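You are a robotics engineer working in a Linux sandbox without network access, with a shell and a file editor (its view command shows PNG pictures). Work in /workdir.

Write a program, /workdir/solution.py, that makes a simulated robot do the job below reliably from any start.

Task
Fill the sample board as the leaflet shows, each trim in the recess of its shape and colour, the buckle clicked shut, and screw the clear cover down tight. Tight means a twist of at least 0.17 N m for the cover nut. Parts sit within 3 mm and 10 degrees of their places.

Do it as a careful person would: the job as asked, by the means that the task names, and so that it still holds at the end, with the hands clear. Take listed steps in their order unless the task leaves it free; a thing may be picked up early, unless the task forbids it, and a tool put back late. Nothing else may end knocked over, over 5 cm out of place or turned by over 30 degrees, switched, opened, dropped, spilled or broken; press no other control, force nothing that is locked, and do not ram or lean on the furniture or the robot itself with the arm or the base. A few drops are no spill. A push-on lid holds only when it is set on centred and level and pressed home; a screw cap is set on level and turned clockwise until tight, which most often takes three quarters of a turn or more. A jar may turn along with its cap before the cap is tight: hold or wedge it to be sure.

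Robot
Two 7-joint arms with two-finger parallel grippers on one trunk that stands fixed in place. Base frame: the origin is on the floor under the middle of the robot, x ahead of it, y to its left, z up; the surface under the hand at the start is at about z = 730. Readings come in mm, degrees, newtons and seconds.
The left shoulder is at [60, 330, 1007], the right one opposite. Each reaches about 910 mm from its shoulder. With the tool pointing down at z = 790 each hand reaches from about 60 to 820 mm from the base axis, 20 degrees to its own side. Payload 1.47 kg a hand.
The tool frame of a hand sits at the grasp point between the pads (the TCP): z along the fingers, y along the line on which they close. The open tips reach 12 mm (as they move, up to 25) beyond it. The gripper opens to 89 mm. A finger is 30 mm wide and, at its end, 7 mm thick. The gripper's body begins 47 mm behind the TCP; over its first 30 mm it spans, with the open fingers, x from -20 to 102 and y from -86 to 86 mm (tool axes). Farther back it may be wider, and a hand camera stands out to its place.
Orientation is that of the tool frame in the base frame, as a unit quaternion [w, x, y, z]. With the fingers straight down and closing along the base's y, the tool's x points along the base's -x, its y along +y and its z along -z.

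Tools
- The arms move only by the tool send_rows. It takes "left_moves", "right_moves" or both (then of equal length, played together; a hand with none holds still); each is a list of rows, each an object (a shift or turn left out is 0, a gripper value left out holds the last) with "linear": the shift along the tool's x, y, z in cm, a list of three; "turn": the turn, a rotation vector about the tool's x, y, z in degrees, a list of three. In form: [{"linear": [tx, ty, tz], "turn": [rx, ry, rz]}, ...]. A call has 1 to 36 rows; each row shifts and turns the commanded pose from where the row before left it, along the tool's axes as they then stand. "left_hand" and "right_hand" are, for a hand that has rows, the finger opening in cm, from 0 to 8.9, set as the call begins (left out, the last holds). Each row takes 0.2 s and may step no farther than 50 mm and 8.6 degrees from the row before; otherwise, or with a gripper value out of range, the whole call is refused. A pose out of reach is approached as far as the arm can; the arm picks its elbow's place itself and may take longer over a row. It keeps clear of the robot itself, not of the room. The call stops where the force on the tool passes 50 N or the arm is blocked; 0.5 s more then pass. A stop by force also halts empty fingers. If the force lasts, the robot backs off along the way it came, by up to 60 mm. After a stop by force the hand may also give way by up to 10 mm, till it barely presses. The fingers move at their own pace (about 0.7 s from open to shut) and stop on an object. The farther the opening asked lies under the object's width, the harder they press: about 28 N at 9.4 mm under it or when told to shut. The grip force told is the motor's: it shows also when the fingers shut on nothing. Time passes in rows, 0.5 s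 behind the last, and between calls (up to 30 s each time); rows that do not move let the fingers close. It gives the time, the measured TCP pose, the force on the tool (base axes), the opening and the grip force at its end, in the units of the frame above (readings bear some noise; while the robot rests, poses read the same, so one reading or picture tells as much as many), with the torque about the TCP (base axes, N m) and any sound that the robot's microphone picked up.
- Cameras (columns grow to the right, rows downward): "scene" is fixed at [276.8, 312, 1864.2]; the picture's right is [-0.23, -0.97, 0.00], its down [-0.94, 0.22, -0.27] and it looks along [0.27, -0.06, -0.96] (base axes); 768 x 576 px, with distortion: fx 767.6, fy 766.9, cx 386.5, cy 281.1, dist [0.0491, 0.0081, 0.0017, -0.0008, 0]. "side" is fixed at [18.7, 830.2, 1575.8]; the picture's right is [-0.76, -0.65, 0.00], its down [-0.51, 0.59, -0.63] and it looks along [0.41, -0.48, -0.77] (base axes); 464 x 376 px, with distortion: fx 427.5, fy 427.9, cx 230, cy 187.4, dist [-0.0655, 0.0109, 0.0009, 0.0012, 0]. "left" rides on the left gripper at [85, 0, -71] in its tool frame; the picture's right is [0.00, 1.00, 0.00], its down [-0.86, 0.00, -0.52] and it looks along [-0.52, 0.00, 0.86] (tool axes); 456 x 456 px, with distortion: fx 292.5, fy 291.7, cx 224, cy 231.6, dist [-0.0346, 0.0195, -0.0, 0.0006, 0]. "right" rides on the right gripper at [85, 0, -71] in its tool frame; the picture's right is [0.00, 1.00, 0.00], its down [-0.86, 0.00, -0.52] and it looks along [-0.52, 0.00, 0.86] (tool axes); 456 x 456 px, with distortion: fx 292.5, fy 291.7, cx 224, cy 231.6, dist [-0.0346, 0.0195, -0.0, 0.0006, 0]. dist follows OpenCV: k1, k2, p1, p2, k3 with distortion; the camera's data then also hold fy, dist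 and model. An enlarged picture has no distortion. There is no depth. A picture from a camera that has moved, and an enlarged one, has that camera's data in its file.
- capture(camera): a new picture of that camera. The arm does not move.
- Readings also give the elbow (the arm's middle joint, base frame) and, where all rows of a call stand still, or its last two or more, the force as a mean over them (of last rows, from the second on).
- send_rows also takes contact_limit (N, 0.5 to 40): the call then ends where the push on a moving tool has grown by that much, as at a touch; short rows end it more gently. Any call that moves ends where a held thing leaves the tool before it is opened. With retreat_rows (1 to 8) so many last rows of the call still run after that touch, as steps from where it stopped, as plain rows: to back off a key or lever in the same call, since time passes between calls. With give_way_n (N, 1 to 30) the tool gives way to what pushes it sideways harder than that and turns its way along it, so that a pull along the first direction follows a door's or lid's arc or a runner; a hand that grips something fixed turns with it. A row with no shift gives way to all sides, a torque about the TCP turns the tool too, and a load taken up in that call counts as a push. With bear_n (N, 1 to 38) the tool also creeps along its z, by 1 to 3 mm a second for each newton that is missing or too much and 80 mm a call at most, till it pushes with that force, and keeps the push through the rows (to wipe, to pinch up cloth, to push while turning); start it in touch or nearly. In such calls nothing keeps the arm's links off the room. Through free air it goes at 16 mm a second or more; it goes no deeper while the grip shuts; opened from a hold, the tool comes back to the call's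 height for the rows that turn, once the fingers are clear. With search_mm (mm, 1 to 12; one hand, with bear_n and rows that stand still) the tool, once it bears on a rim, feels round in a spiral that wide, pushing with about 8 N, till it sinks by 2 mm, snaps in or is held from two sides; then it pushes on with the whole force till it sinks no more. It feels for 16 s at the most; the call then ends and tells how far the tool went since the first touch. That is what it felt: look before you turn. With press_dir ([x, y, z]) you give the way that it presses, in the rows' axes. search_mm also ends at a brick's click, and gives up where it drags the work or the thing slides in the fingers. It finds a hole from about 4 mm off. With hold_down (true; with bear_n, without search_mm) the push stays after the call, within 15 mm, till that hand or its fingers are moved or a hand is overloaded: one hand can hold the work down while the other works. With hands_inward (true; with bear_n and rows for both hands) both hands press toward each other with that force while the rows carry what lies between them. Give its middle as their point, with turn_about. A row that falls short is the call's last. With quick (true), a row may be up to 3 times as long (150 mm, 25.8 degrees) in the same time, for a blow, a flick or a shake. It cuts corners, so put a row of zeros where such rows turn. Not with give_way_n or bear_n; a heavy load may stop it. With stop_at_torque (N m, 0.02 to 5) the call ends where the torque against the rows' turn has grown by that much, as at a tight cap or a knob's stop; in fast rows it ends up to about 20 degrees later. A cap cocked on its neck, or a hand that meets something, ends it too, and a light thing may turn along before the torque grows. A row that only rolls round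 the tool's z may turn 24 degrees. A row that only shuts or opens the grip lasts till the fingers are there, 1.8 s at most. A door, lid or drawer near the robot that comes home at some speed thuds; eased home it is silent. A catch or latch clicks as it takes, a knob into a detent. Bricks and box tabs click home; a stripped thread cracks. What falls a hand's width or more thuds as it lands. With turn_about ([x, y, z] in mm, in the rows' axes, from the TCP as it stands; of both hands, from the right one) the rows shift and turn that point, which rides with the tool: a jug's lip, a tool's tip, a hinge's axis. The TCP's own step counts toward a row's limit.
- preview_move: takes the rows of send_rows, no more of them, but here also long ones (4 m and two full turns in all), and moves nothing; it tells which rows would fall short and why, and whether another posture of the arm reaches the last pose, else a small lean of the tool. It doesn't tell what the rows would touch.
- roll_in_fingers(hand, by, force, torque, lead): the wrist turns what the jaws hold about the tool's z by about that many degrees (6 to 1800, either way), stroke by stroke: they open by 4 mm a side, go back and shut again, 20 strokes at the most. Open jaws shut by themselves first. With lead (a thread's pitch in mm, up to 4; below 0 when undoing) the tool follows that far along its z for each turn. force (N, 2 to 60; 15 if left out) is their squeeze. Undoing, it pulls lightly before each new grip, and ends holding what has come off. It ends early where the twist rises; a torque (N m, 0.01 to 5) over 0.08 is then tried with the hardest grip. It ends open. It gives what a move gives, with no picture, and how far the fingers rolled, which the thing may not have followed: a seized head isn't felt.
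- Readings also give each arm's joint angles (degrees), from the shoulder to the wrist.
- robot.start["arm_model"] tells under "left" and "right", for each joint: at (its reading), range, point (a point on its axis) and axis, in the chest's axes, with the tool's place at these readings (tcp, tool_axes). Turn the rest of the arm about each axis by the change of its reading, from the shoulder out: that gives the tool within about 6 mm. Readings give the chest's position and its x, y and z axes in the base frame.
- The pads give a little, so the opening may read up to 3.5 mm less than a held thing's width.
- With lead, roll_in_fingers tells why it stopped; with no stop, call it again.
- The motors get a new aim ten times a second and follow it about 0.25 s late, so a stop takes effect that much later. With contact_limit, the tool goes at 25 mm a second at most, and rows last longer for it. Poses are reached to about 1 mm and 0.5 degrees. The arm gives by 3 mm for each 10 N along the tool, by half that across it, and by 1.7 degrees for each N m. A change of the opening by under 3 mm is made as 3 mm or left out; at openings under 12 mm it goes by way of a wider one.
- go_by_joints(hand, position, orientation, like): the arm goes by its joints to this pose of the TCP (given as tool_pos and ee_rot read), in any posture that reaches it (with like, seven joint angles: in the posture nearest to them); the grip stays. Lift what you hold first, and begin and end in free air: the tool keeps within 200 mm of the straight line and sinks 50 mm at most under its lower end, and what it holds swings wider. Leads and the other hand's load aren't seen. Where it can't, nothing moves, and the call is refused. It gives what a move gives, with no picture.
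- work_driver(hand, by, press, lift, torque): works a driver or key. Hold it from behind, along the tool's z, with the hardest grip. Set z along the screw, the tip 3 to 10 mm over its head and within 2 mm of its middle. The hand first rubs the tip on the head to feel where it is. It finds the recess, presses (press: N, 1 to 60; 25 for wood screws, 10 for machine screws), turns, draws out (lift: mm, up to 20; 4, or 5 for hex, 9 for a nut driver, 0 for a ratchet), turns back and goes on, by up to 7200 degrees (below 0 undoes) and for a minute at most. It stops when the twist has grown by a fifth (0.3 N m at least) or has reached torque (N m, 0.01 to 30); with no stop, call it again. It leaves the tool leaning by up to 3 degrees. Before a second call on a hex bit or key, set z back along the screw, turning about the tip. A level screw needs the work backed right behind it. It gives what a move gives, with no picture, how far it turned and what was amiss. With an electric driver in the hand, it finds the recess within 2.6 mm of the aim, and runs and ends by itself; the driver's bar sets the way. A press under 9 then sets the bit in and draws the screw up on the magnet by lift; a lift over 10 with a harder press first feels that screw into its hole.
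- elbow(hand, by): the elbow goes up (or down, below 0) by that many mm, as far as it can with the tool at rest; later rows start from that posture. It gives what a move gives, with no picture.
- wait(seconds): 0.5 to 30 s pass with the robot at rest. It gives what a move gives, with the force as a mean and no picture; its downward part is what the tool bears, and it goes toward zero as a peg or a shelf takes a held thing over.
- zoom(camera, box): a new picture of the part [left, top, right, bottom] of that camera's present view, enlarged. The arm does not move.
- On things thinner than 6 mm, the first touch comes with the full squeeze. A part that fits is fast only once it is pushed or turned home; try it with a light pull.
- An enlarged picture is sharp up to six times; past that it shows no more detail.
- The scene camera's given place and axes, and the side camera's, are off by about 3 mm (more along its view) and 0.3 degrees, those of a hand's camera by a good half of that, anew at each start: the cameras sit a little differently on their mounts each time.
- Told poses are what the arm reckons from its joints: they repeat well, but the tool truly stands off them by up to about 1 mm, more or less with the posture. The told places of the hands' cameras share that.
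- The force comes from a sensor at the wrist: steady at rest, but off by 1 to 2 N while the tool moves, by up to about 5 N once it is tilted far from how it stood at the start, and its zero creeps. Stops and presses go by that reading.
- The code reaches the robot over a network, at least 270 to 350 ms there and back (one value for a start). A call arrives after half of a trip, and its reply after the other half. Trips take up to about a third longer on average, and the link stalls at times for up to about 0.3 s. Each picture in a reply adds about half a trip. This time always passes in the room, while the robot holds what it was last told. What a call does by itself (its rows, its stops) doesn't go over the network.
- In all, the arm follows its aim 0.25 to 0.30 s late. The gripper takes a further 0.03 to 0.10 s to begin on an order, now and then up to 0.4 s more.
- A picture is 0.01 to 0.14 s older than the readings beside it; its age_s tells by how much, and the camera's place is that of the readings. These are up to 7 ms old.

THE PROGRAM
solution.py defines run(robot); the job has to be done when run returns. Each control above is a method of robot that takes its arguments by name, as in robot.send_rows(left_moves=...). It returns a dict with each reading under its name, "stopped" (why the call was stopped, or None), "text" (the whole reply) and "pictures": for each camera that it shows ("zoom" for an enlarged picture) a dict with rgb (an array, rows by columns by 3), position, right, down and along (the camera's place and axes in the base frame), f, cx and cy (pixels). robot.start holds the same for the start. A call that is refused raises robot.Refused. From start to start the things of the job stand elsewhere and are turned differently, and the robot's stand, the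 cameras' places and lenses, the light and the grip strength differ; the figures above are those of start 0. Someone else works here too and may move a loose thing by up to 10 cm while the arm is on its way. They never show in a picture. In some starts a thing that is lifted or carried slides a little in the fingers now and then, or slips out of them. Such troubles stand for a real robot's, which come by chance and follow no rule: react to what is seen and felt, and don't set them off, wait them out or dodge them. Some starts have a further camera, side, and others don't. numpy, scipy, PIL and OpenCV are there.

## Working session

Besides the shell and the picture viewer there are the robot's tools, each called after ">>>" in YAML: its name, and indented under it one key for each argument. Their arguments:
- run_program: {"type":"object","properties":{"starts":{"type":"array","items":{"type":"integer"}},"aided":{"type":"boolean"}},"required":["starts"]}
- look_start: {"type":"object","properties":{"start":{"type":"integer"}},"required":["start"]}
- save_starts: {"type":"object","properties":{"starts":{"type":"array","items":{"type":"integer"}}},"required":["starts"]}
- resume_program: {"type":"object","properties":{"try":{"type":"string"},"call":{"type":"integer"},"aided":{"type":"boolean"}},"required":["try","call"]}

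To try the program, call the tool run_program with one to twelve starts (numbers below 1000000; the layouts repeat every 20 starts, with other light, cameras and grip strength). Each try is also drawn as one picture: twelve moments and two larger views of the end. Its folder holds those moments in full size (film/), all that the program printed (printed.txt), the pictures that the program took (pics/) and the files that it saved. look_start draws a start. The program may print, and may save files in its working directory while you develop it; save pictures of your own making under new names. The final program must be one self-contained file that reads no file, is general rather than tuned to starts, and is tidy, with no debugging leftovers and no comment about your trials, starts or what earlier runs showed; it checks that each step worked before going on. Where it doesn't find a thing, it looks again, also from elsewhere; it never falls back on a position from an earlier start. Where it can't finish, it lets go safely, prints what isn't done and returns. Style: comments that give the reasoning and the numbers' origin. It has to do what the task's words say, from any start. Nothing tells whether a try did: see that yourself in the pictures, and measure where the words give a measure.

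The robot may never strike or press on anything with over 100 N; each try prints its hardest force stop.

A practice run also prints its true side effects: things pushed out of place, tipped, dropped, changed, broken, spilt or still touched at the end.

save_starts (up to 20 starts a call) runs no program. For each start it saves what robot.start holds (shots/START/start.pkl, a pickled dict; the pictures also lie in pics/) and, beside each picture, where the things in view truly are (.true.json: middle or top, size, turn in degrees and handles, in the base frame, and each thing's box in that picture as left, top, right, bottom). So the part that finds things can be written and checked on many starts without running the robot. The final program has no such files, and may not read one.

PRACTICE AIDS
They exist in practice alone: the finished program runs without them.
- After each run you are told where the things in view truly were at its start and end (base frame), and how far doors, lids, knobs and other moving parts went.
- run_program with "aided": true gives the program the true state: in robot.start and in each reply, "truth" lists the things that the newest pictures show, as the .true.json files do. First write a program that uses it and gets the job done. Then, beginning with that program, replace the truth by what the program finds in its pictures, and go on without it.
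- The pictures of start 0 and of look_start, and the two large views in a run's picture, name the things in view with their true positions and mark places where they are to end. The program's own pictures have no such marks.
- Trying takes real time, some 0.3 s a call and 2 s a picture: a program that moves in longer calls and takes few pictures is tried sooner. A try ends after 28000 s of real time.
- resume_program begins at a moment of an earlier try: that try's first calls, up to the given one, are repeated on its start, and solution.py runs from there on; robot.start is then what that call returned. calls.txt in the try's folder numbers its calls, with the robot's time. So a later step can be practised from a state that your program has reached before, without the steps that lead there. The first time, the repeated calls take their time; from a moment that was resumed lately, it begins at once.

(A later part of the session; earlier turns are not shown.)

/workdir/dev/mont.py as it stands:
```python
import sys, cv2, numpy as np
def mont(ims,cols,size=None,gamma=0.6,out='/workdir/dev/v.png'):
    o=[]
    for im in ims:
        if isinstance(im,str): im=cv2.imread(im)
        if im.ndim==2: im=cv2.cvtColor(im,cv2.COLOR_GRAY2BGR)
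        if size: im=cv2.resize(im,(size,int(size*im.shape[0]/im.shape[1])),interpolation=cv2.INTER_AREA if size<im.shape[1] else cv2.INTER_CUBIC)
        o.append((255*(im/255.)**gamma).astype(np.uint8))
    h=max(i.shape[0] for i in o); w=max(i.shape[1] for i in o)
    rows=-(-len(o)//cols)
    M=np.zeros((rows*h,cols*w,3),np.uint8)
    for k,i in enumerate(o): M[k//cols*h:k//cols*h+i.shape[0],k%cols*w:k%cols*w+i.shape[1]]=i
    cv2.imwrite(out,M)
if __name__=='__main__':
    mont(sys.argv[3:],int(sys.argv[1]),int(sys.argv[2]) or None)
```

>>> run_program:
  starts: [159,160,161,162,163,164,165,166,167,168,169,170]

```text
start 159: the program ran to its end; ended at 1562 s after 851 calls; force stops 0; side effects: none; picture: runs/073_start159/film.png
truly, at the start (base frame, mm): sample rope lock middle [385.0, -75.0, 736.0], turned -40.0 degrees; sample rope lock middle [366.0, 23.0, 736.0], turned -92.0 degrees; sample rope lock middle [302.0, -47.0, 736.0], turned -95.0 degrees; sample rope lock middle [287.0, -222.0, 736.0], turned 150.0 degrees; sample rope lock middle [305.0, 158.0, 736.0], turned 130.0 degrees; narrow ladder buckle middle [470.0, -97.0, 753.0], turned -84.0 degrees; medium ladder buckle middle [476.0, -157.0, 753.0], turned -84.0 degrees; wide ladder buckle middle [462.0, -23.0, 753.0], turned -84.0 degrees; narrow strap ring middle [525.0, -6.0, 752.0], turned -84.0 degrees; medium strap ring middle [541.0, -150.0, 752.0], turned -84.0 degrees; wide strap ring middle [533.0, -76.0, 752.0], turned -84.0 degrees; barrel toggle middle [248.0, 72.0, 743.0], turned 67.0 degrees; barrel toggle middle [309.0, -36.0, 754.0], turned 21.0 degrees; barrel toggle middle [343.0, -197.0, 743.0], turned -49.0 degrees; buckle socket middle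 [286.0, -112.0, 737.0], turned 18.0 degrees; board cover middle [424.0, 612.0, 743.0], turned 66.0 degrees
truly, at the end (base frame, mm): sample rope lock middle [538.0, 349.0, 748.0], turned -91.0 degrees; sample rope lock middle [537.0, 299.0, 748.0], turned -91.0 degrees; sample rope lock middle [537.0, 250.0, 748.0], turned -90.0 degrees; sample rope lock middle [537.0, 200.0, 748.0], turned -90.0 degrees; sample rope lock middle [537.0, 150.0, 748.0], turned -90.0 degrees; narrow ladder buckle middle [475.0, 367.0, 746.0], turned -90.0 degrees; medium ladder buckle middle [476.0, 330.0, 746.0], turned -90.0 degrees; wide ladder buckle middle [476.0, 283.0, 746.0], turned -90.0 degrees; narrow strap ring middle [476.0, 228.0, 745.0], turned -91.0 degrees; medium strap ring middle [476.0, 188.0, 747.0], turned -85.0 degrees; wide strap ring middle [475.0, 138.0, 745.0], turned -90.0 degrees; barrel toggle middle [406.0, 353.0, 755.0], turned -90.0 degrees; barrel toggle middle [406.0, 316.0, 755.0], turned -92.0 degrees; barrel toggle middle [406.0, 277.0, 755.0], turned -90.0 degrees; buckle socket middle [406.0, 207.0, 749.0], turned 0.0 degrees; board cover middle [464.0, 249.0, 783.0], turned 90.0 degrees
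The board is filled and its cover is tight.

start 160: the program ran to its end; ended at 1430 s after 780 calls; force stops 0; side effects: none; picture: runs/073_start160/film.png
truly, at the start (base frame, mm): sample rope lock middle [346.0, 138.0, 736.0], turned -75.0 degrees; sample rope lock middle [406.0, 9.0, 736.0], turned 149.0 degrees; sample rope lock middle [334.0, 34.0, 736.0], turned -130.0 degrees; sample rope lock middle [524.0, -184.0, 736.0], turned 56.0 degrees; sample rope lock middle [738.0, 49.0, 736.0], turned 119.0 degrees; narrow ladder buckle middle [508.0, -7.0, 753.0], turned -88.0 degrees; medium ladder buckle middle [510.0, -67.0, 753.0], turned -88.0 degrees; wide ladder buckle middle [506.0, 68.0, 753.0], turned -88.0 degrees; narrow strap ring middle [571.0, 80.0, 752.0], turned -88.0 degrees; medium strap ring middle [575.0, -65.0, 752.0], turned -88.0 degrees; wide strap ring middle [573.0, 10.0, 752.0], turned -88.0 degrees; barrel toggle middle [443.0, -93.0, 743.0], turned -92.0 degrees; barrel toggle middle [312.0, 226.0, 743.0], turned 136.0 degrees; barrel toggle middle [367.0, -145.0, 743.0], turned 98.0 degrees; buckle socket middle [396.0, -76.0, 737.0], turned 11.0 degrees; board cover middle [539.0, 604.0, 743.0], turned 3.0 degrees
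truly, at the end (base frame, mm): sample rope lock middle [587.0, 402.0, 748.0], turned -90.0 degrees; sample rope lock middle [588.0, 351.0, 748.0], turned -90.0 degrees; sample rope lock middle [588.0, 302.0, 748.0], turned -89.0 degrees; sample rope lock middle [588.0, 252.0, 748.0], turned -90.0 degrees; sample rope lock middle [589.0, 202.0, 748.0], turned -90.0 degrees; narrow ladder buckle middle [526.0, 420.0, 746.0], turned -90.0 degrees; medium ladder buckle middle [526.0, 382.0, 746.0], turned -90.0 degrees; wide ladder buckle middle [526.0, 333.0, 746.0], turned -89.0 degrees; narrow strap ring middle [526.0, 279.0, 745.0], turned -90.0 degrees; medium strap ring middle [527.0, 239.0, 745.0], turned -90.0 degrees; wide strap ring middle [526.0, 190.0, 745.0], turned -91.0 degrees; barrel toggle middle [455.0, 404.0, 755.0], turned 90.0 degrees; barrel toggle middle [456.0, 366.0, 755.0], turned 88.0 degrees; barrel toggle middle [456.0, 329.0, 755.0], turned 91.0 degrees; buckle socket middle [457.0, 259.0, 749.0], turned 0.0 degrees; board cover middle [514.0, 301.0, 783.0], turned 90.0 degrees
Setback with the blue rope lock: the blue rope lock has slipped.
Setback with the red rope lock: the red rope lock has slipped.
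The board is filled and its cover is tight.

start 161: the program ran to its end; ended at 1533 s after 854 calls; force stops 0; side effects: none; picture: runs/073_start161/film.png
truly, at the start (base frame, mm): sample rope lock middle [226.0, -8.0, 736.0], turned 114.0 degrees; sample rope lock middle [346.0, -264.0, 736.0], turned 96.0 degrees; sample rope lock middle [316.0, -168.0, 736.0], turned -29.0 degrees; sample rope lock middle [262.0, -337.0, 736.0], turned -152.0 degrees; sample rope lock middle [299.0, -57.0, 736.0], turned 68.0 degrees; narrow ladder buckle middle [417.0, -152.0, 753.0], turned -87.0 degrees; medium ladder buckle middle [420.0, -212.0, 753.0], turned -87.0 degrees; wide ladder buckle middle [412.0, -77.0, 753.0], turned -87.0 degrees; narrow strap ring middle [476.0, -63.0, 752.0], turned -87.0 degrees; medium strap ring middle [485.0, -208.0, 752.0], turned -87.0 degrees; wide strap ring middle [481.0, -133.0, 752.0], turned -87.0 degrees; barrel toggle middle [252.0, -137.0, 743.0], turned -36.0 degrees; barrel toggle middle [322.0, -27.0, 743.0], turned -14.0 degrees; barrel toggle middle [316.0, -239.0, 743.0], turned -150.0 degrees; buckle socket middle [244.0, -168.0, 737.0], turned 7.0 degrees; board cover middle [379.0, 447.0, 743.0], turned 3.0 degrees
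truly, at the end (base frame, mm): sample rope lock middle [488.0, 250.0, 748.0], turned -90.0 degrees; sample rope lock middle [487.0, 201.0, 748.0], turned -90.0 degrees; sample rope lock middle [488.0, 151.0, 748.0], turned -90.0 degrees; sample rope lock middle [488.0, 101.0, 748.0], turned -90.0 degrees; sample rope lock middle [487.0, 51.0, 748.0], turned -90.0 degrees; narrow ladder buckle middle [426.0, 269.0, 746.0], turned -90.0 degrees; medium ladder buckle middle [427.0, 230.0, 746.0], turned -90.0 degrees; wide ladder buckle middle [427.0, 185.0, 746.0], turned -90.0 degrees; narrow strap ring middle [426.0, 129.0, 745.0], turned -90.0 degrees; medium strap ring middle [426.0, 88.0, 745.0], turned -90.0 degrees; wide strap ring middle [426.0, 40.0, 745.0], turned -90.0 degrees; barrel toggle middle [356.0, 254.0, 755.0], turned -91.0 degrees; barrel toggle middle [356.0, 216.0, 755.0], turned -90.0 degrees; barrel toggle middle [357.0, 179.0, 755.0], turned 91.0 degrees; buckle socket middle [356.0, 109.0, 749.0], turned 0.0 degrees; board cover middle [414.0, 151.0, 783.0], turned 90.0 degrees
The board is filled and its cover is tight.

start 162: the program ran to its end; ended at 1562 s after 804 calls; force stops 0; side effects: none; picture: runs/073_start162/film.png
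truly, at the start (base frame, mm): sample rope lock middle [261.0, -213.0, 736.0], turned 34.0 degrees; sample rope lock middle [223.0, 212.0, 736.0], turned 153.0 degrees; sample rope lock middle [250.0, -35.0, 736.0], turned -179.0 degrees; sample rope lock middle [247.0, 97.0, 736.0], turned 161.0 degrees; sample rope lock middle [316.0, -100.0, 736.0], turned -66.0 degrees; narrow ladder buckle middle [402.0, -58.0, 753.0], turned -85.0 degrees; medium ladder buckle middle [407.0, -117.0, 753.0], turned -85.0 degrees; wide ladder buckle middle [396.0, 17.0, 753.0], turned -85.0 degrees; narrow strap ring middle [460.0, 32.0, 752.0], turned -85.0 degrees; medium strap ring middle [472.0, -112.0, 752.0], turned -85.0 degrees; wide strap ring middle [466.0, -38.0, 752.0], turned -85.0 degrees; barrel toggle middle [567.0, -89.0, 743.0], turned -72.0 degrees; barrel toggle middle [590.0, -168.0, 743.0], turned 56.0 degrees; barrel toggle middle [339.0, -202.0, 743.0], turned -142.0 degrees; buckle socket middle [238.0, -114.0, 737.0], turned -18.0 degrees; board cover middle [414.0, 539.0, 743.0], turned 5.0 degrees
truly, at the end (base frame, mm): sample rope lock middle [488.0, 350.0, 748.0], turned -90.0 degrees; sample rope lock middle [487.0, 301.0, 748.0], turned -90.0 degrees; sample rope lock middle [487.0, 250.0, 748.0], turned -89.0 degrees; sample rope lock middle [487.0, 200.0, 748.0], turned -90.0 degrees; sample rope lock middle [488.0, 150.0, 748.0], turned -91.0 degrees; narrow ladder buckle middle [426.0, 369.0, 746.0], turned -90.0 degrees; medium ladder buckle middle [426.0, 330.0, 746.0], turned -90.0 degrees; wide ladder buckle middle [426.0, 283.0, 746.0], turned -90.0 degrees; narrow strap ring middle [426.0, 228.0, 745.0], turned -90.0 degrees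; medium strap ring middle [427.0, 188.0, 745.0], turned -90.0 degrees; wide strap ring middle [427.0, 138.0, 745.0], turned -89.0 degrees; barrel toggle middle [356.0, 354.0, 755.0], turned -91.0 degrees; barrel toggle middle [356.0, 316.0, 755.0], turned -90.0 degrees; barrel toggle middle [356.0, 278.0, 755.0], turned 91.0 degrees; buckle socket middle [356.0, 208.0, 749.0], turned 0.0 degrees; board cover middle [414.0, 250.0, 783.0], turned 90.0 degrees
The board is filled and its cover is tight.

start 163: the program ran to its end; ended at 1686 s after 922 calls; force stops 0; side effects: none; picture: runs/073_start163/film.png
truly, at the start (base frame, mm): sample rope lock middle [480.0, -216.0, 736.0], turned 80.0 degrees; sample rope lock middle [361.0, -212.0, 736.0], turned 128.0 degrees; sample rope lock middle [223.0, 120.0, 736.0], turned 125.0 degrees; sample rope lock middle [275.0, -242.0, 736.0], turned 48.0 degrees; sample rope lock middle [240.0, 24.0, 736.0], turned 55.0 degrees; narrow ladder buckle middle [394.0, -40.0, 753.0], turned -94.0 degrees; medium ladder buckle middle [390.0, -100.0, 753.0], turned -94.0 degrees; wide ladder buckle middle [399.0, 34.0, 753.0], turned -94.0 degrees; narrow strap ring middle [464.0, 40.0, 752.0], turned -94.0 degrees; medium strap ring middle [454.0, -105.0, 752.0], turned -94.0 degrees; wide strap ring middle [460.0, -30.0, 752.0], turned -94.0 degrees; barrel toggle middle [256.0, -10.0, 743.0], turned -154.0 degrees; barrel toggle middle [613.0, -92.0, 743.0], turned -45.0 degrees; barrel toggle middle [580.0, 53.0, 743.0], turned -180.0 degrees; buckle socket middle [247.0, -130.0, 737.0], turned -14.0 degrees; board cover middle [421.0, 539.0, 743.0], turned -7.0 degrees
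truly, at the end (base frame, mm): sample rope lock middle [487.0, 349.0, 748.0], turned -90.0 degrees; sample rope lock middle [487.0, 300.0, 748.0], turned -90.0 degrees; sample rope lock middle [487.0, 250.0, 748.0], turned -89.0 degrees; sample rope lock middle [486.0, 199.0, 748.0], turned -90.0 degrees; sample rope lock middle [488.0, 149.0, 748.0], turned -89.0 degrees; narrow ladder buckle middle [426.0, 368.0, 746.0], turned -89.0 degrees; medium ladder buckle middle [425.0, 329.0, 746.0], turned -90.0 degrees; wide ladder buckle middle [425.0, 282.0, 746.0], turned -89.0 degrees; narrow strap ring middle [426.0, 228.0, 745.0], turned -90.0 degrees; medium strap ring middle [427.0, 187.0, 745.0], turned -90.0 degrees; wide strap ring middle [426.0, 138.0, 745.0], turned -90.0 degrees; barrel toggle middle [356.0, 354.0, 755.0], turned 86.0 degrees; barrel toggle middle [356.0, 315.0, 755.0], turned -89.0 degrees; barrel toggle middle [356.0, 277.0, 755.0], turned 90.0 degrees; buckle socket middle [355.0, 208.0, 749.0], turned 0.0 degrees; board cover middle [414.0, 250.0, 783.0], turned -90.0 degrees
Setback with the white rope lock: the white rope lock has slipped.
Setback with the white rope lock: the left hand did not get where it should.
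Setback with the 20 mm ladder buckle: the 20 mm ladder buckle has slipped.
Setback with the pink toggle: the pink toggle has slipped.
Setback with the far cover nut: the far cover nut has slipped.
The board is filled and its cover is tight.

start 164: the program ran to its end; ended at 1535 s after 790 calls; force stops 0; side effects: none; picture: runs/073_start164/film.png
truly, at the start (base frame, mm): sample rope lock middle [402.0, 140.0, 736.0], turned -158.0 degrees; sample rope lock middle [759.0, -118.0, 736.0], turned 90.0 degrees; sample rope lock middle [398.0, -37.0, 736.0], turned -20.0 degrees; sample rope lock middle [375.0, 33.0, 736.0], turned 88.0 degrees; sample rope lock middle [540.0, -222.0, 736.0], turned 86.0 degrees; narrow ladder buckle middle [545.0, -50.0, 753.0], turned -90.0 degrees; medium ladder buckle middle [545.0, -110.0, 753.0], turned -90.0 degrees; wide ladder buckle middle [545.0, 25.0, 753.0], turned -90.0 degrees; narrow strap ring middle [610.0, 35.0, 752.0], turned -90.0 degrees; medium strap ring middle [610.0, -110.0, 752.0], turned -90.0 degrees; wide strap ring middle [610.0, -35.0, 752.0], turned -90.0 degrees; barrel toggle middle [465.0, 32.0, 743.0], turned -106.0 degrees; barrel toggle middle [390.0, 83.0, 743.0], turned 50.0 degrees; barrel toggle middle [496.0, -79.0, 743.0], turned -99.0 degrees; buckle socket middle [420.0, -154.0, 737.0], turned 16.0 degrees; board cover middle [584.0, 568.0, 743.0], turned 1.0 degrees
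truly, at the end (base frame, mm): sample rope lock middle [637.0, 351.0, 748.0], turned -90.0 degrees; sample rope lock middle [638.0, 301.0, 748.0], turned -90.0 degrees; sample rope lock middle [637.0, 250.0, 748.0], turned -90.0 degrees; sample rope lock middle [638.0, 201.0, 748.0], turned -90.0 degrees; sample rope lock middle [638.0, 150.0, 748.0], turned -90.0 degrees; narrow ladder buckle middle [576.0, 368.0, 746.0], turned -90.0 degrees; medium ladder buckle middle [576.0, 331.0, 746.0], turned -89.0 degrees; wide ladder buckle middle [576.0, 283.0, 746.0], turned -90.0 degrees; narrow strap ring middle [576.0, 229.0, 745.0], turned -90.0 degrees; medium strap ring middle [576.0, 188.0, 745.0], turned -90.0 degrees; wide strap ring middle [577.0, 140.0, 745.0], turned -90.0 degrees; barrel toggle middle [505.0, 354.0, 755.0], turned 90.0 degrees; barrel toggle middle [505.0, 316.0, 755.0], turned -89.0 degrees; barrel toggle middle [506.0, 278.0, 755.0], turned -89.0 degrees; buckle socket middle [506.0, 208.0, 749.0], turned 1.0 degrees; board cover middle [565.0, 251.0, 783.0], turned 90.0 degrees
The board is filled and its cover is tight.

start 165: the program ran to its end; ended at 1532 s after 855 calls; force stops 0; side effects: none; picture: runs/073_start165/film.png
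truly, at the start (base frame, mm): sample rope lock middle [361.0, -44.0, 736.0], turned -135.0 degrees; sample rope lock middle [326.0, 63.0, 736.0], turned -172.0 degrees; sample rope lock middle [367.0, -134.0, 736.0], turned 176.0 degrees; sample rope lock middle [347.0, -328.0, 736.0], turned 75.0 degrees; sample rope lock middle [598.0, -341.0, 736.0], turned -168.0 degrees; narrow ladder buckle middle [476.0, -148.0, 753.0], turned -89.0 degrees; medium ladder buckle middle [477.0, -208.0, 753.0], turned -89.0 degrees; wide ladder buckle middle [476.0, -73.0, 753.0], turned -89.0 degrees; narrow strap ring middle [541.0, -62.0, 752.0], turned -89.0 degrees; medium strap ring middle [542.0, -207.0, 752.0], turned -89.0 degrees; wide strap ring middle [541.0, -132.0, 752.0], turned -89.0 degrees; barrel toggle middle [672.0, 177.0, 743.0], turned 80.0 degrees; barrel toggle middle [678.0, 98.0, 743.0], turned 117.0 degrees; barrel toggle middle [679.0, -237.0, 743.0], turned 79.0 degrees; buckle socket middle [334.0, -211.0, 737.0], turned 1.0 degrees; board cover middle [486.0, 461.0, 743.0], turned -15.0 degrees
truly, at the end (base frame, mm): sample rope lock middle [588.0, 250.0, 748.0], turned -90.0 degrees; sample rope lock middle [588.0, 200.0, 748.0], turned -90.0 degrees; sample rope lock middle [588.0, 150.0, 748.0], turned -90.0 degrees; sample rope lock middle [588.0, 101.0, 748.0], turned -90.0 degrees; sample rope lock middle [588.0, 50.0, 748.0], turned -89.0 degrees; narrow ladder buckle middle [526.0, 268.0, 746.0], turned -89.0 degrees; medium ladder buckle middle [526.0, 230.0, 746.0], turned -90.0 degrees; wide ladder buckle middle [526.0, 183.0, 746.0], turned -90.0 degrees; narrow strap ring middle [527.0, 128.0, 745.0], turned -90.0 degrees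; medium strap ring middle [527.0, 87.0, 745.0], turned -90.0 degrees; wide strap ring middle [526.0, 38.0, 745.0], turned -90.0 degrees; barrel toggle middle [456.0, 254.0, 755.0], turned -91.0 degrees; barrel toggle middle [456.0, 216.0, 755.0], turned -87.0 degrees; barrel toggle middle [456.0, 177.0, 755.0], turned -90.0 degrees; buckle socket middle [456.0, 108.0, 749.0], turned 0.0 degrees; board cover middle [514.0, 150.0, 783.0], turned -90.0 degrees
The board is filled and its cover is tight.

start 166: the program ran to its end; ended at 1758 s after 896 calls; force stops 0; side effects: none; picture: runs/073_start166/film.png
truly, at the start (base frame, mm): sample rope lock middle [339.0, -37.0, 736.0], turned 124.0 degrees; sample rope lock middle [362.0, -398.0, 736.0], turned -85.0 degrees; sample rope lock middle [392.0, -133.0, 736.0], turned -89.0 degrees; sample rope lock middle [444.0, -255.0, 736.0], turned -104.0 degrees; sample rope lock middle [523.0, -359.0, 736.0], turned -11.0 degrees; narrow ladder buckle middle [531.0, -199.0, 753.0], turned -89.0 degrees; medium ladder buckle middle [531.0, -259.0, 753.0], turned -89.0 degrees; wide ladder buckle middle [530.0, -124.0, 753.0], turned -89.0 degrees; narrow strap ring middle [594.0, -113.0, 752.0], turned -89.0 degrees; medium strap ring middle [596.0, -258.0, 752.0], turned -89.0 degrees; wide strap ring middle [595.0, -183.0, 752.0], turned -89.0 degrees; barrel toggle middle [331.0, -245.0, 757.0], turned -143.0 degrees; barrel toggle middle [304.0, -119.0, 743.0], turned 79.0 degrees; barrel toggle middle [670.0, -159.0, 755.0], turned 40.0 degrees; buckle socket middle [324.0, -230.0, 737.0], turned -8.0 degrees; board cover middle [553.0, 429.0, 743.0], turned 0.0 degrees
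truly, at the end (base frame, mm): sample rope lock middle [588.0, 202.0, 748.0], turned -90.0 degrees; sample rope lock middle [588.0, 151.0, 748.0], turned -90.0 degrees; sample rope lock middle [588.0, 102.0, 748.0], turned -90.0 degrees; sample rope lock middle [589.0, 52.0, 748.0], turned -90.0 degrees; sample rope lock middle [589.0, 2.0, 748.0], turned -89.0 degrees; narrow ladder buckle middle [526.0, 219.0, 746.0], turned -90.0 degrees; medium ladder buckle middle [526.0, 181.0, 746.0], turned -89.0 degrees; wide ladder buckle middle [527.0, 134.0, 746.0], turned -89.0 degrees; narrow strap ring middle [527.0, 79.0, 745.0], turned -90.0 degrees; medium strap ring middle [527.0, 38.0, 745.0], turned -91.0 degrees; wide strap ring middle [527.0, -10.0, 745.0], turned -89.0 degrees; barrel toggle middle [456.0, 205.0, 755.0], turned 88.0 degrees; barrel toggle middle [456.0, 167.0, 755.0], turned -90.0 degrees; barrel toggle middle [457.0, 129.0, 755.0], turned -90.0 degrees; buckle socket middle [457.0, 59.0, 749.0], turned 0.0 degrees; board cover middle [515.0, 102.0, 783.0], turned 90.0 degrees
Setback with the blue rope lock: the blue rope lock is not where it was.
The board is filled and its cover is tight.

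start 167: the program ran to its end; ended at 1623 s after 855 calls; force stops 0; side effects: none; picture: runs/073_start167/film.png
truly, at the start (base frame, mm): sample rope lock middle [396.0, -33.0, 736.0], turned 30.0 degrees; sample rope lock middle [388.0, -217.0, 736.0], turned -79.0 degrees; sample rope lock middle [622.0, -250.0, 736.0], turned 176.0 degrees; sample rope lock middle [759.0, -58.0, 736.0], turned -76.0 degrees; sample rope lock middle [466.0, -126.0, 736.0], turned -34.0 degrees; narrow ladder buckle middle [545.0, -50.0, 753.0], turned -90.0 degrees; medium ladder buckle middle [545.0, -110.0, 753.0], turned -90.0 degrees; wide ladder buckle middle [545.0, 25.0, 753.0], turned -90.0 degrees; narrow strap ring middle [610.0, 35.0, 752.0], turned -90.0 degrees; medium strap ring middle [610.0, -110.0, 752.0], turned -90.0 degrees; wide strap ring middle [610.0, -35.0, 752.0], turned -90.0 degrees; barrel toggle middle [722.0, -14.0, 738.0], turned 111.0 degrees; barrel toggle middle [392.0, 153.0, 743.0], turned 178.0 degrees; barrel toggle middle [717.0, 279.0, 743.0], turned 10.0 degrees; buckle socket middle [384.0, -132.0, 737.0], turned -7.0 degrees; board cover middle [528.0, 562.0, 743.0], turned -4.0 degrees
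truly, at the end (base frame, mm): sample rope lock middle [638.0, 349.0, 748.0], turned -90.0 degrees; sample rope lock middle [638.0, 300.0, 748.0], turned -91.0 degrees; sample rope lock middle [638.0, 250.0, 748.0], turned -90.0 degrees; sample rope lock middle [637.0, 200.0, 748.0], turned -90.0 degrees; sample rope lock middle [638.0, 149.0, 748.0], turned -91.0 degrees; narrow ladder buckle middle [577.0, 368.0, 746.0], turned -90.0 degrees; medium ladder buckle middle [576.0, 330.0, 746.0], turned -89.0 degrees; wide ladder buckle middle [576.0, 283.0, 746.0], turned -90.0 degrees; narrow strap ring middle [576.0, 228.0, 745.0], turned -91.0 degrees; medium strap ring middle [576.0, 187.0, 745.0], turned -91.0 degrees; wide strap ring middle [576.0, 138.0, 745.0], turned -91.0 degrees; barrel toggle middle [506.0, 353.0, 755.0], turned 91.0 degrees; barrel toggle middle [506.0, 315.0, 755.0], turned 95.0 degrees; barrel toggle middle [506.0, 277.0, 755.0], turned -90.0 degrees; buckle socket middle [506.0, 208.0, 749.0], turned 0.0 degrees; board cover middle [564.0, 249.0, 783.0], turned -90.0 degrees
The board is filled and its cover is tight.

start 168: the program ran to its end; ended at 1317 s after 728 calls; force stops 0; side effects: none; picture: runs/073_start168/film.png
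truly, at the start (base frame, mm): sample rope lock middle [415.0, -305.0, 736.0], turned 98.0 degrees; sample rope lock middle [237.0, -114.0, 736.0], turned -59.0 degrees; sample rope lock middle [314.0, -109.0, 736.0], turned 80.0 degrees; sample rope lock middle [594.0, -242.0, 736.0], turned -166.0 degrees; sample rope lock middle [318.0, -318.0, 736.0], turned -100.0 degrees; narrow ladder buckle middle [395.0, -150.0, 753.0], turned -90.0 degrees; medium ladder buckle middle [395.0, -210.0, 753.0], turned -90.0 degrees; wide ladder buckle middle [395.0, -75.0, 753.0], turned -90.0 degrees; narrow strap ring middle [460.0, -65.0, 752.0], turned -90.0 degrees; medium strap ring middle [460.0, -210.0, 752.0], turned -90.0 degrees; wide strap ring middle [460.0, -135.0, 752.0], turned -90.0 degrees; barrel toggle middle [604.0, -137.0, 743.0], turned -115.0 degrees; barrel toggle middle [569.0, -23.0, 743.0], turned 74.0 degrees; barrel toggle middle [283.0, -218.0, 743.0], turned 95.0 degrees; buckle socket middle [236.0, -203.0, 737.0], turned 1.0 degrees; board cover middle [392.0, 513.0, 743.0], turned -35.0 degrees
truly, at the end (base frame, mm): sample rope lock middle [487.0, 249.0, 748.0], turned -90.0 degrees; sample rope lock middle [487.0, 199.0, 748.0], turned -91.0 degrees; sample rope lock middle [487.0, 150.0, 748.0], turned -90.0 degrees; sample rope lock middle [487.0, 100.0, 748.0], turned -90.0 degrees; sample rope lock middle [488.0, 50.0, 748.0], turned -89.0 degrees; narrow ladder buckle middle [426.0, 268.0, 746.0], turned -90.0 degrees; medium ladder buckle middle [425.0, 230.0, 746.0], turned -90.0 degrees; wide ladder buckle middle [425.0, 183.0, 746.0], turned -90.0 degrees; narrow strap ring middle [426.0, 127.0, 745.0], turned -90.0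 degrees; medium strap ring middle [425.0, 87.0, 745.0], turned -92.0 degrees; wide strap ring middle [426.0, 39.0, 745.0], turned -90.0 degrees; barrel toggle middle [355.0, 254.0, 755.0], turned 90.0 degrees; barrel toggle middle [356.0, 216.0, 755.0], turned -90.0 degrees; barrel toggle middle [355.0, 177.0, 755.0], turned 92.0 degrees; buckle socket middle [356.0, 108.0, 749.0], turned 0.0 degrees; board cover middle [413.0, 150.0, 783.0], turned -90.0 degrees
The board is filled and its cover is tight.

start 169: the program ran to its end; ended at 1357 s after 751 calls; force stops 0; side effects: none; picture: runs/073_start169/film.png
truly, at the start (base frame, mm): sample rope lock middle [238.0, 138.0, 736.0], turned -117.0 degrees; sample rope lock middle [325.0, 40.0, 736.0], turned 23.0 degrees; sample rope lock middle [228.0, 33.0, 736.0], turned -139.0 degrees; sample rope lock middle [238.0, -171.0, 736.0], turned -9.0 degrees; sample rope lock middle [418.0, -244.0, 736.0], turned -71.0 degrees; narrow ladder buckle middle [397.0, -44.0, 753.0], turned -91.0 degrees; medium ladder buckle middle [397.0, -104.0, 753.0], turned -91.0 degrees; wide ladder buckle middle [398.0, 31.0, 753.0], turned -91.0 degrees; narrow strap ring middle [463.0, 40.0, 752.0], turned -91.0 degrees; medium strap ring middle [462.0, -105.0, 752.0], turned -91.0 degrees; wide strap ring middle [463.0, -30.0, 752.0], turned -91.0 degrees; barrel toggle middle [296.0, -177.0, 743.0], turned -114.0 degrees; barrel toggle middle [519.0, -197.0, 743.0], turned -3.0 degrees; barrel toggle middle [521.0, 62.0, 755.0], turned 161.0 degrees; buckle socket middle [230.0, -65.0, 737.0], turned -20.0 degrees; board cover middle [377.0, 620.0, 743.0], turned 61.0 degrees
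truly, at the end (base frame, mm): sample rope lock middle [487.0, 351.0, 748.0], turned -90.0 degrees; sample rope lock middle [487.0, 300.0, 748.0], turned -90.0 degrees; sample rope lock middle [487.0, 250.0, 748.0], turned -90.0 degrees; sample rope lock middle [486.0, 200.0, 748.0], turned -90.0 degrees; sample rope lock middle [487.0, 150.0, 748.0], turned -90.0 degrees; narrow ladder buckle middle [424.0, 368.0, 746.0], turned -90.0 degrees; medium ladder buckle middle [425.0, 330.0, 746.0], turned -90.0 degrees; wide ladder buckle middle [425.0, 283.0, 746.0], turned -90.0 degrees; narrow strap ring middle [425.0, 228.0, 745.0], turned -90.0 degrees; medium strap ring middle [425.0, 188.0, 745.0], turned -90.0 degrees; wide strap ring middle [425.0, 139.0, 745.0], turned -90.0 degrees; barrel toggle middle [355.0, 354.0, 755.0], turned 89.0 degrees; barrel toggle middle [355.0, 316.0, 755.0], turned -90.0 degrees; barrel toggle middle [355.0, 278.0, 755.0], turned 91.0 degrees; buckle socket middle [355.0, 208.0, 749.0], turned 0.0 degrees; board cover middle [413.0, 251.0, 783.0], turned 90.0 degrees
Setback with the buckle socket: the fingers met something beside the buckle socket.
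The board is filled and its cover is tight.

start 170: the program ran to its end; ended at 1662 s after 855 calls; force stops 0; side effects: none; picture: runs/073_start170/film.png
truly, at the start (base frame, mm): sample rope lock middle [298.0, 98.0, 736.0], turned -44.0 degrees; sample rope lock middle [331.0, -97.0, 736.0], turned -115.0 degrees; sample rope lock middle [358.0, -363.0, 736.0], turned -9.0 degrees; sample rope lock middle [448.0, -324.0, 736.0], turned 16.0 degrees; sample rope lock middle [665.0, -94.0, 736.0], turned -70.0 degrees; narrow ladder buckle middle [445.0, -150.0, 753.0], turned -90.0 degrees; medium ladder buckle middle [445.0, -210.0, 753.0], turned -90.0 degrees; wide ladder buckle middle [445.0, -75.0, 753.0], turned -90.0 degrees; narrow strap ring middle [510.0, -65.0, 752.0], turned -90.0 degrees; medium strap ring middle [510.0, -210.0, 752.0], turned -90.0 degrees; wide strap ring middle [510.0, -135.0, 752.0], turned -90.0 degrees; barrel toggle middle [666.0, -185.0, 743.0], turned 121.0 degrees; barrel toggle middle [652.0, -250.0, 743.0], turned -88.0 degrees; barrel toggle middle [308.0, 45.0, 743.0], turned 113.0 degrees; buckle socket middle [264.0, -200.0, 737.0], turned -3.0 degrees; board cover middle [436.0, 491.0, 742.0], turned -23.0 degrees
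truly, at the end (base frame, mm): sample rope lock middle [538.0, 250.0, 748.0], turned -90.0 degrees; sample rope lock middle [539.0, 201.0, 748.0], turned -90.0 degrees; sample rope lock middle [538.0, 150.0, 748.0], turned -90.0 degrees; sample rope lock middle [539.0, 100.0, 748.0], turned -91.0 degrees; sample rope lock middle [538.0, 50.0, 748.0], turned -90.0 degrees; narrow ladder buckle middle [476.0, 268.0, 746.0], turned -90.0 degrees; medium ladder buckle middle [476.0, 231.0, 746.0], turned -90.0 degrees; wide ladder buckle middle [477.0, 184.0, 746.0], turned -90.0 degrees; narrow strap ring middle [476.0, 128.0, 745.0], turned -90.0 degrees; medium strap ring middle [477.0, 88.0, 745.0], turned -90.0 degrees; wide strap ring middle [476.0, 39.0, 745.0], turned -90.0 degrees; barrel toggle middle [407.0, 254.0, 755.0], turned -93.0 degrees; barrel toggle middle [406.0, 217.0, 755.0], turned 91.0 degrees; barrel toggle middle [407.0, 178.0, 755.0], turned 90.0 degrees; buckle socket middle [407.0, 108.0, 749.0], turned 0.0 degrees; board cover middle [465.0, 150.0, 783.0], turned -90.0 degrees
Setback with the yellow rope lock: the yellow rope lock is not where it was.
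The board is filled and its cover is tight.
```

```bash
cd /workdir && ls runs/073_start159 && ls runs/073_start159/pics | wc -l && ls runs/073_start159/pics | tail -70 | grep png | tr '\n' ' ' && cat dev/pm.py && cat dev/n5.py && cat dev/core.py
```

```text
calls.txt
film
film.png
pics
printed.txt
solution.py
592
874_zoom.png 875_zoom.png 876_zoom.png 877_zoom.png 878_zoom.png 879_zoom.png 880_zoom.png 882_zoom.png 883_zoom.png 884_zoom.png 885_zoom.png 886_zoom.png 887_zoom.png 888_zoom.png 889_zoom.png 890_zoom.png 892_zoom.png 893_zoom.png 894_zoom.png 895_zoom.png 896_zoom.png 897_zoom.png 898_zoom.png 899_zoom.png 900_zoom.png 901_zoom.png 902_zoom.png 903_zoom.png 904_zoom.png 905_zoom.png 906_zoom.png 907_zoom.png 908_zoom.png 909_zoom.png 910_zoom.png import sys,cv2,numpy as np,glob
run=sys.argv[1]; cols=int(sys.argv[2]); ims=[]
for n in sys.argv[3:]:
    f=glob.glob(f'/workdir/runs/{run}/pics/{int(n):03d}_*.png')[0]
    im=cv2.imread(f); im=(255*(im/255.)**.65).astype(np.uint8); im=cv2.resize(im,(400,400)); cv2.putText(im,n,(5,20),0,.7,(0,255,255),2); ims.append(im)
while len(ims)%cols: ims.append(ims[0]*0)
cv2.imwrite('/workdir/dev/v.png',np.vstack([np.hstack(ims[i:i+cols]) for i in range(0,len(ims),cols)]))
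# crops round a point from every picture that shows it
import glob,json,os,sys,cv2
import numpy as np
run=sys.argv[1]; P=np.array(eval(sys.argv[2]),float); lo,hi=int(sys.argv[3]),int(sys.argv[4]); R=float(sys.argv[5]) if len(sys.argv)>5 else 35
F=sorted(glob.glob(f'/workdir/runs/{run}/pics/*_zoom.json'),key=lambda f:int(os.path.basename(f).split('_')[0]))
Z=[l.split() for l in open(f'/workdir/runs/{run}/calls.txt') if l.split()[-1]=='zoom']
ims=[]
for f,z in zip(F,Z):
    n=int(os.path.basename(f).split('_')[0]); d=json.load(open(f))
    if not lo<=int(z[0])<=hi: continue
    q=P-d['position']; zz=q@d['along']; u=d['cx']+d['f']*(q@d['right'])/zz; v=d['cy']+d['f']*(q@d['down'])/zz
    im=cv2.imread(f[:-4]+'png'); h,w=im.shape[:2]
    if zz>0 and 0<u<w and 0<v<h:
        r=int(R*d['f']/zz); c=cv2.getRectSubPix(im,(2*r,2*r),(u,v)); c=cv2.resize((255*(c/255.)**.6).astype(np.uint8),(260,260),interpolation=cv2.INTER_CUBIC)
        cv2.putText(c,f'call {z[0]} pic {n}',(4,16),0,.55,(0,255,255),2); ims.append(c)
print(len(ims))
ims=ims[-24:]
while len(ims)%6: ims.append(ims[0]*0)
cv2.imwrite('/workdir/dev/v.png',np.vstack([np.hstack(ims[i:i+6]) for i in range(0,len(ims),6)]))
import glob,sys,pickle,json,time
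sys.path.insert(0,'/workdir/dev')
exec(compile(''.join(open(f).read() for f in sorted(glob.glob('/workdir/src/*.py'))),'/workdir/dev/joined.py','exec'))
open('/workdir/dev/joined.py','w').write(''.join(open(f).read() for f in sorted(glob.glob('/workdir/src/*.py'))))
from mont import mont
np.set_printoptions(precision=2,suppress=True,linewidth=200)
def draw(view,items,scale=1,crop=None,edges=None):
    im=(255*(view.rgb/255.)**.6).astype(np.uint8)[:,:,::-1]; o=np.zeros(2)
    if crop is not None:
        c=view.project(crop[0]); r=int(crop[1]/view.pixel_size(crop[0])); o=np.rint(c)-r
        im=cv2.getRectSubPix(np.ascontiguousarray(im),(2*r+1,2*r+1),tuple(np.rint(c))); scale=crop[2]/(2*r+1)
    im=cv2.resize(im,None,fx=scale,fy=scale,interpolation=cv2.INTER_CUBIC if scale>1 else cv2.INTER_AREA)
    for shape,pose in items:
        p,n=(edges or visible_edges)(view,shape,pose)
        for u in (view.project(apply(pose,p))-o+.5)*scale-.5:
            if abs(u).max()<1e4: cv2.circle(im,tuple(np.rint(u*16).astype(int)),14,(0,0,255),-1,cv2.LINE_AA,4)
    return im
def show(pose): return f'{pose[:3,3]} yaw {wrap(yaw_of(pose)):.1f} tilt {tilt_of(pose):.1f}'
def oldview(run,name):
    pic=list(pickle.load(open(f'/workdir/runs/{run}/{name}.pkl','rb'))['pictures'].values())[0]
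    D0=np.load('/workdir/dev/ba.npy')[:6]+np.array([0,.517,-.856,0,0,0])*5.8
    T=shift(*(pic['position']-[0,0,730])); T[:3,:3]=Rotation.from_matrix(np.array([pic['right'],pic['down'],pic['along']]).T).as_matrix()
    return View(pic['rgb'],T@shift(*D0[:3])@turn(*D0[3:]),pic['f'],(pic['cx'],pic['cy']))
def load(run,name):
    d=pickle.load(open(f'/workdir/runs/{run}/{name}.pkl','rb')); v=View(d['rgb'],d['pose'],d['focal'],d['centre'],d.get('table',np.float32((-.44,4.35,.03)))); v.blind=d['blind']; v.d=d; return v
def blinded(view,im):
    c,_=cv2.findContours(cv2.resize(view.blind.astype(np.uint8),im.shape[1::-1],interpolation=cv2.INTER_NEAREST),cv2.RETR_LIST,cv2.CHAIN_APPROX_SIMPLE)
    return cv2.drawContours(np.ascontiguousarray(im),c,-1,(0,255,255),1)

def view(run,n):
    d=pickle.load(open(glob.glob(f'/workdir/runs/{run}*/views/{n}.pkl')[0],'rb')); rgb=cv2.imdecode(d['rgb'],1); v=View(rgb,d['pose'],d['focal'],d['centre'],d['table']); v.blind=np.unpackbits(d['blind'])[:rgb[...,0].size].reshape(rgb.shape[:2])>0; v.d=d; return v
```

View /workdir/runs/073_start159/film.png

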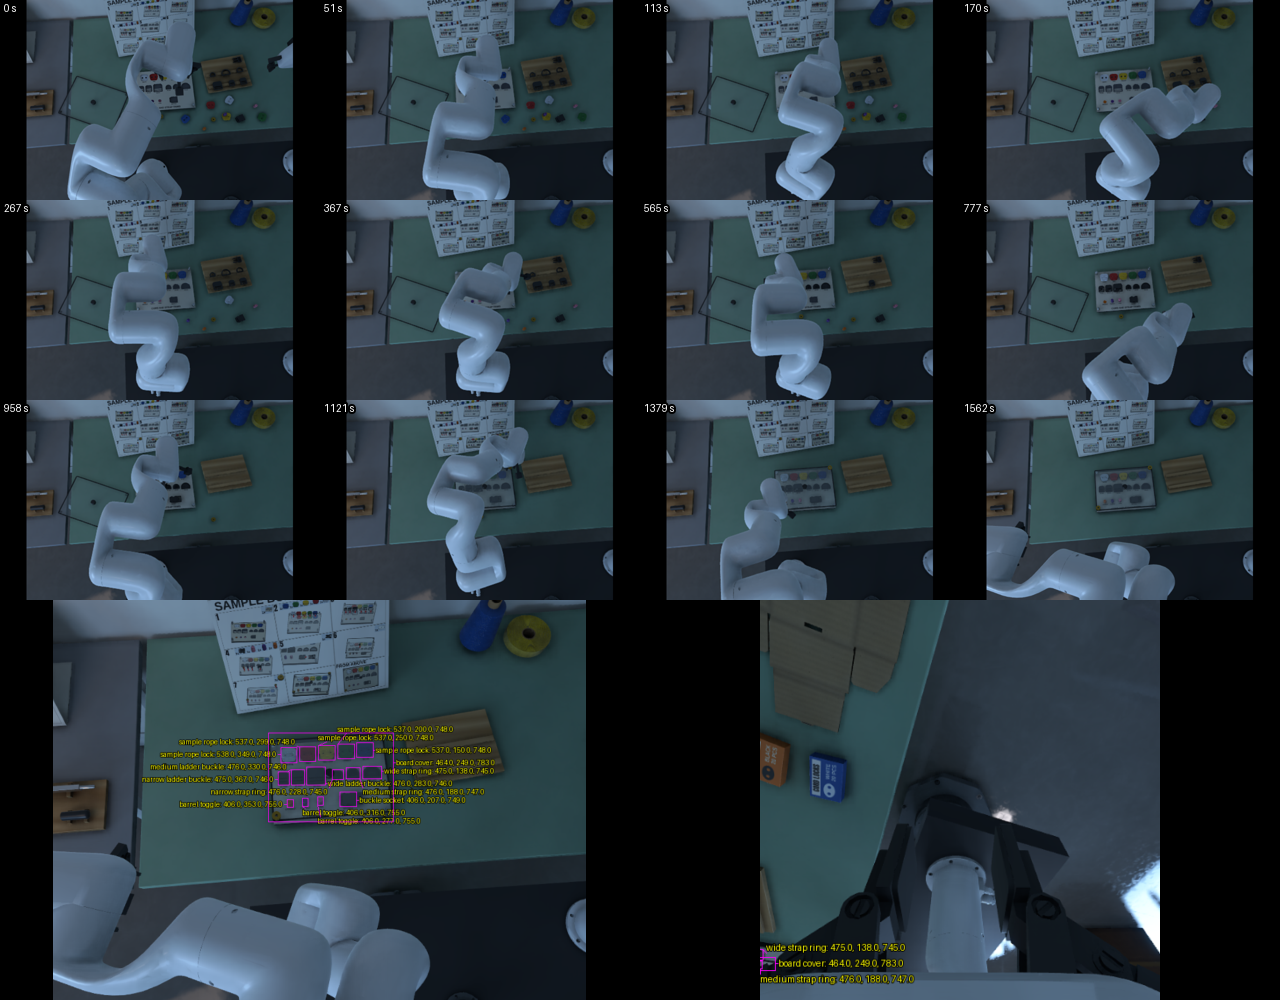

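```bash
cd /workdir && python3 dev/n5.py 073_start159 "(476,188,747)" 150 900 26
```

```text
35
```

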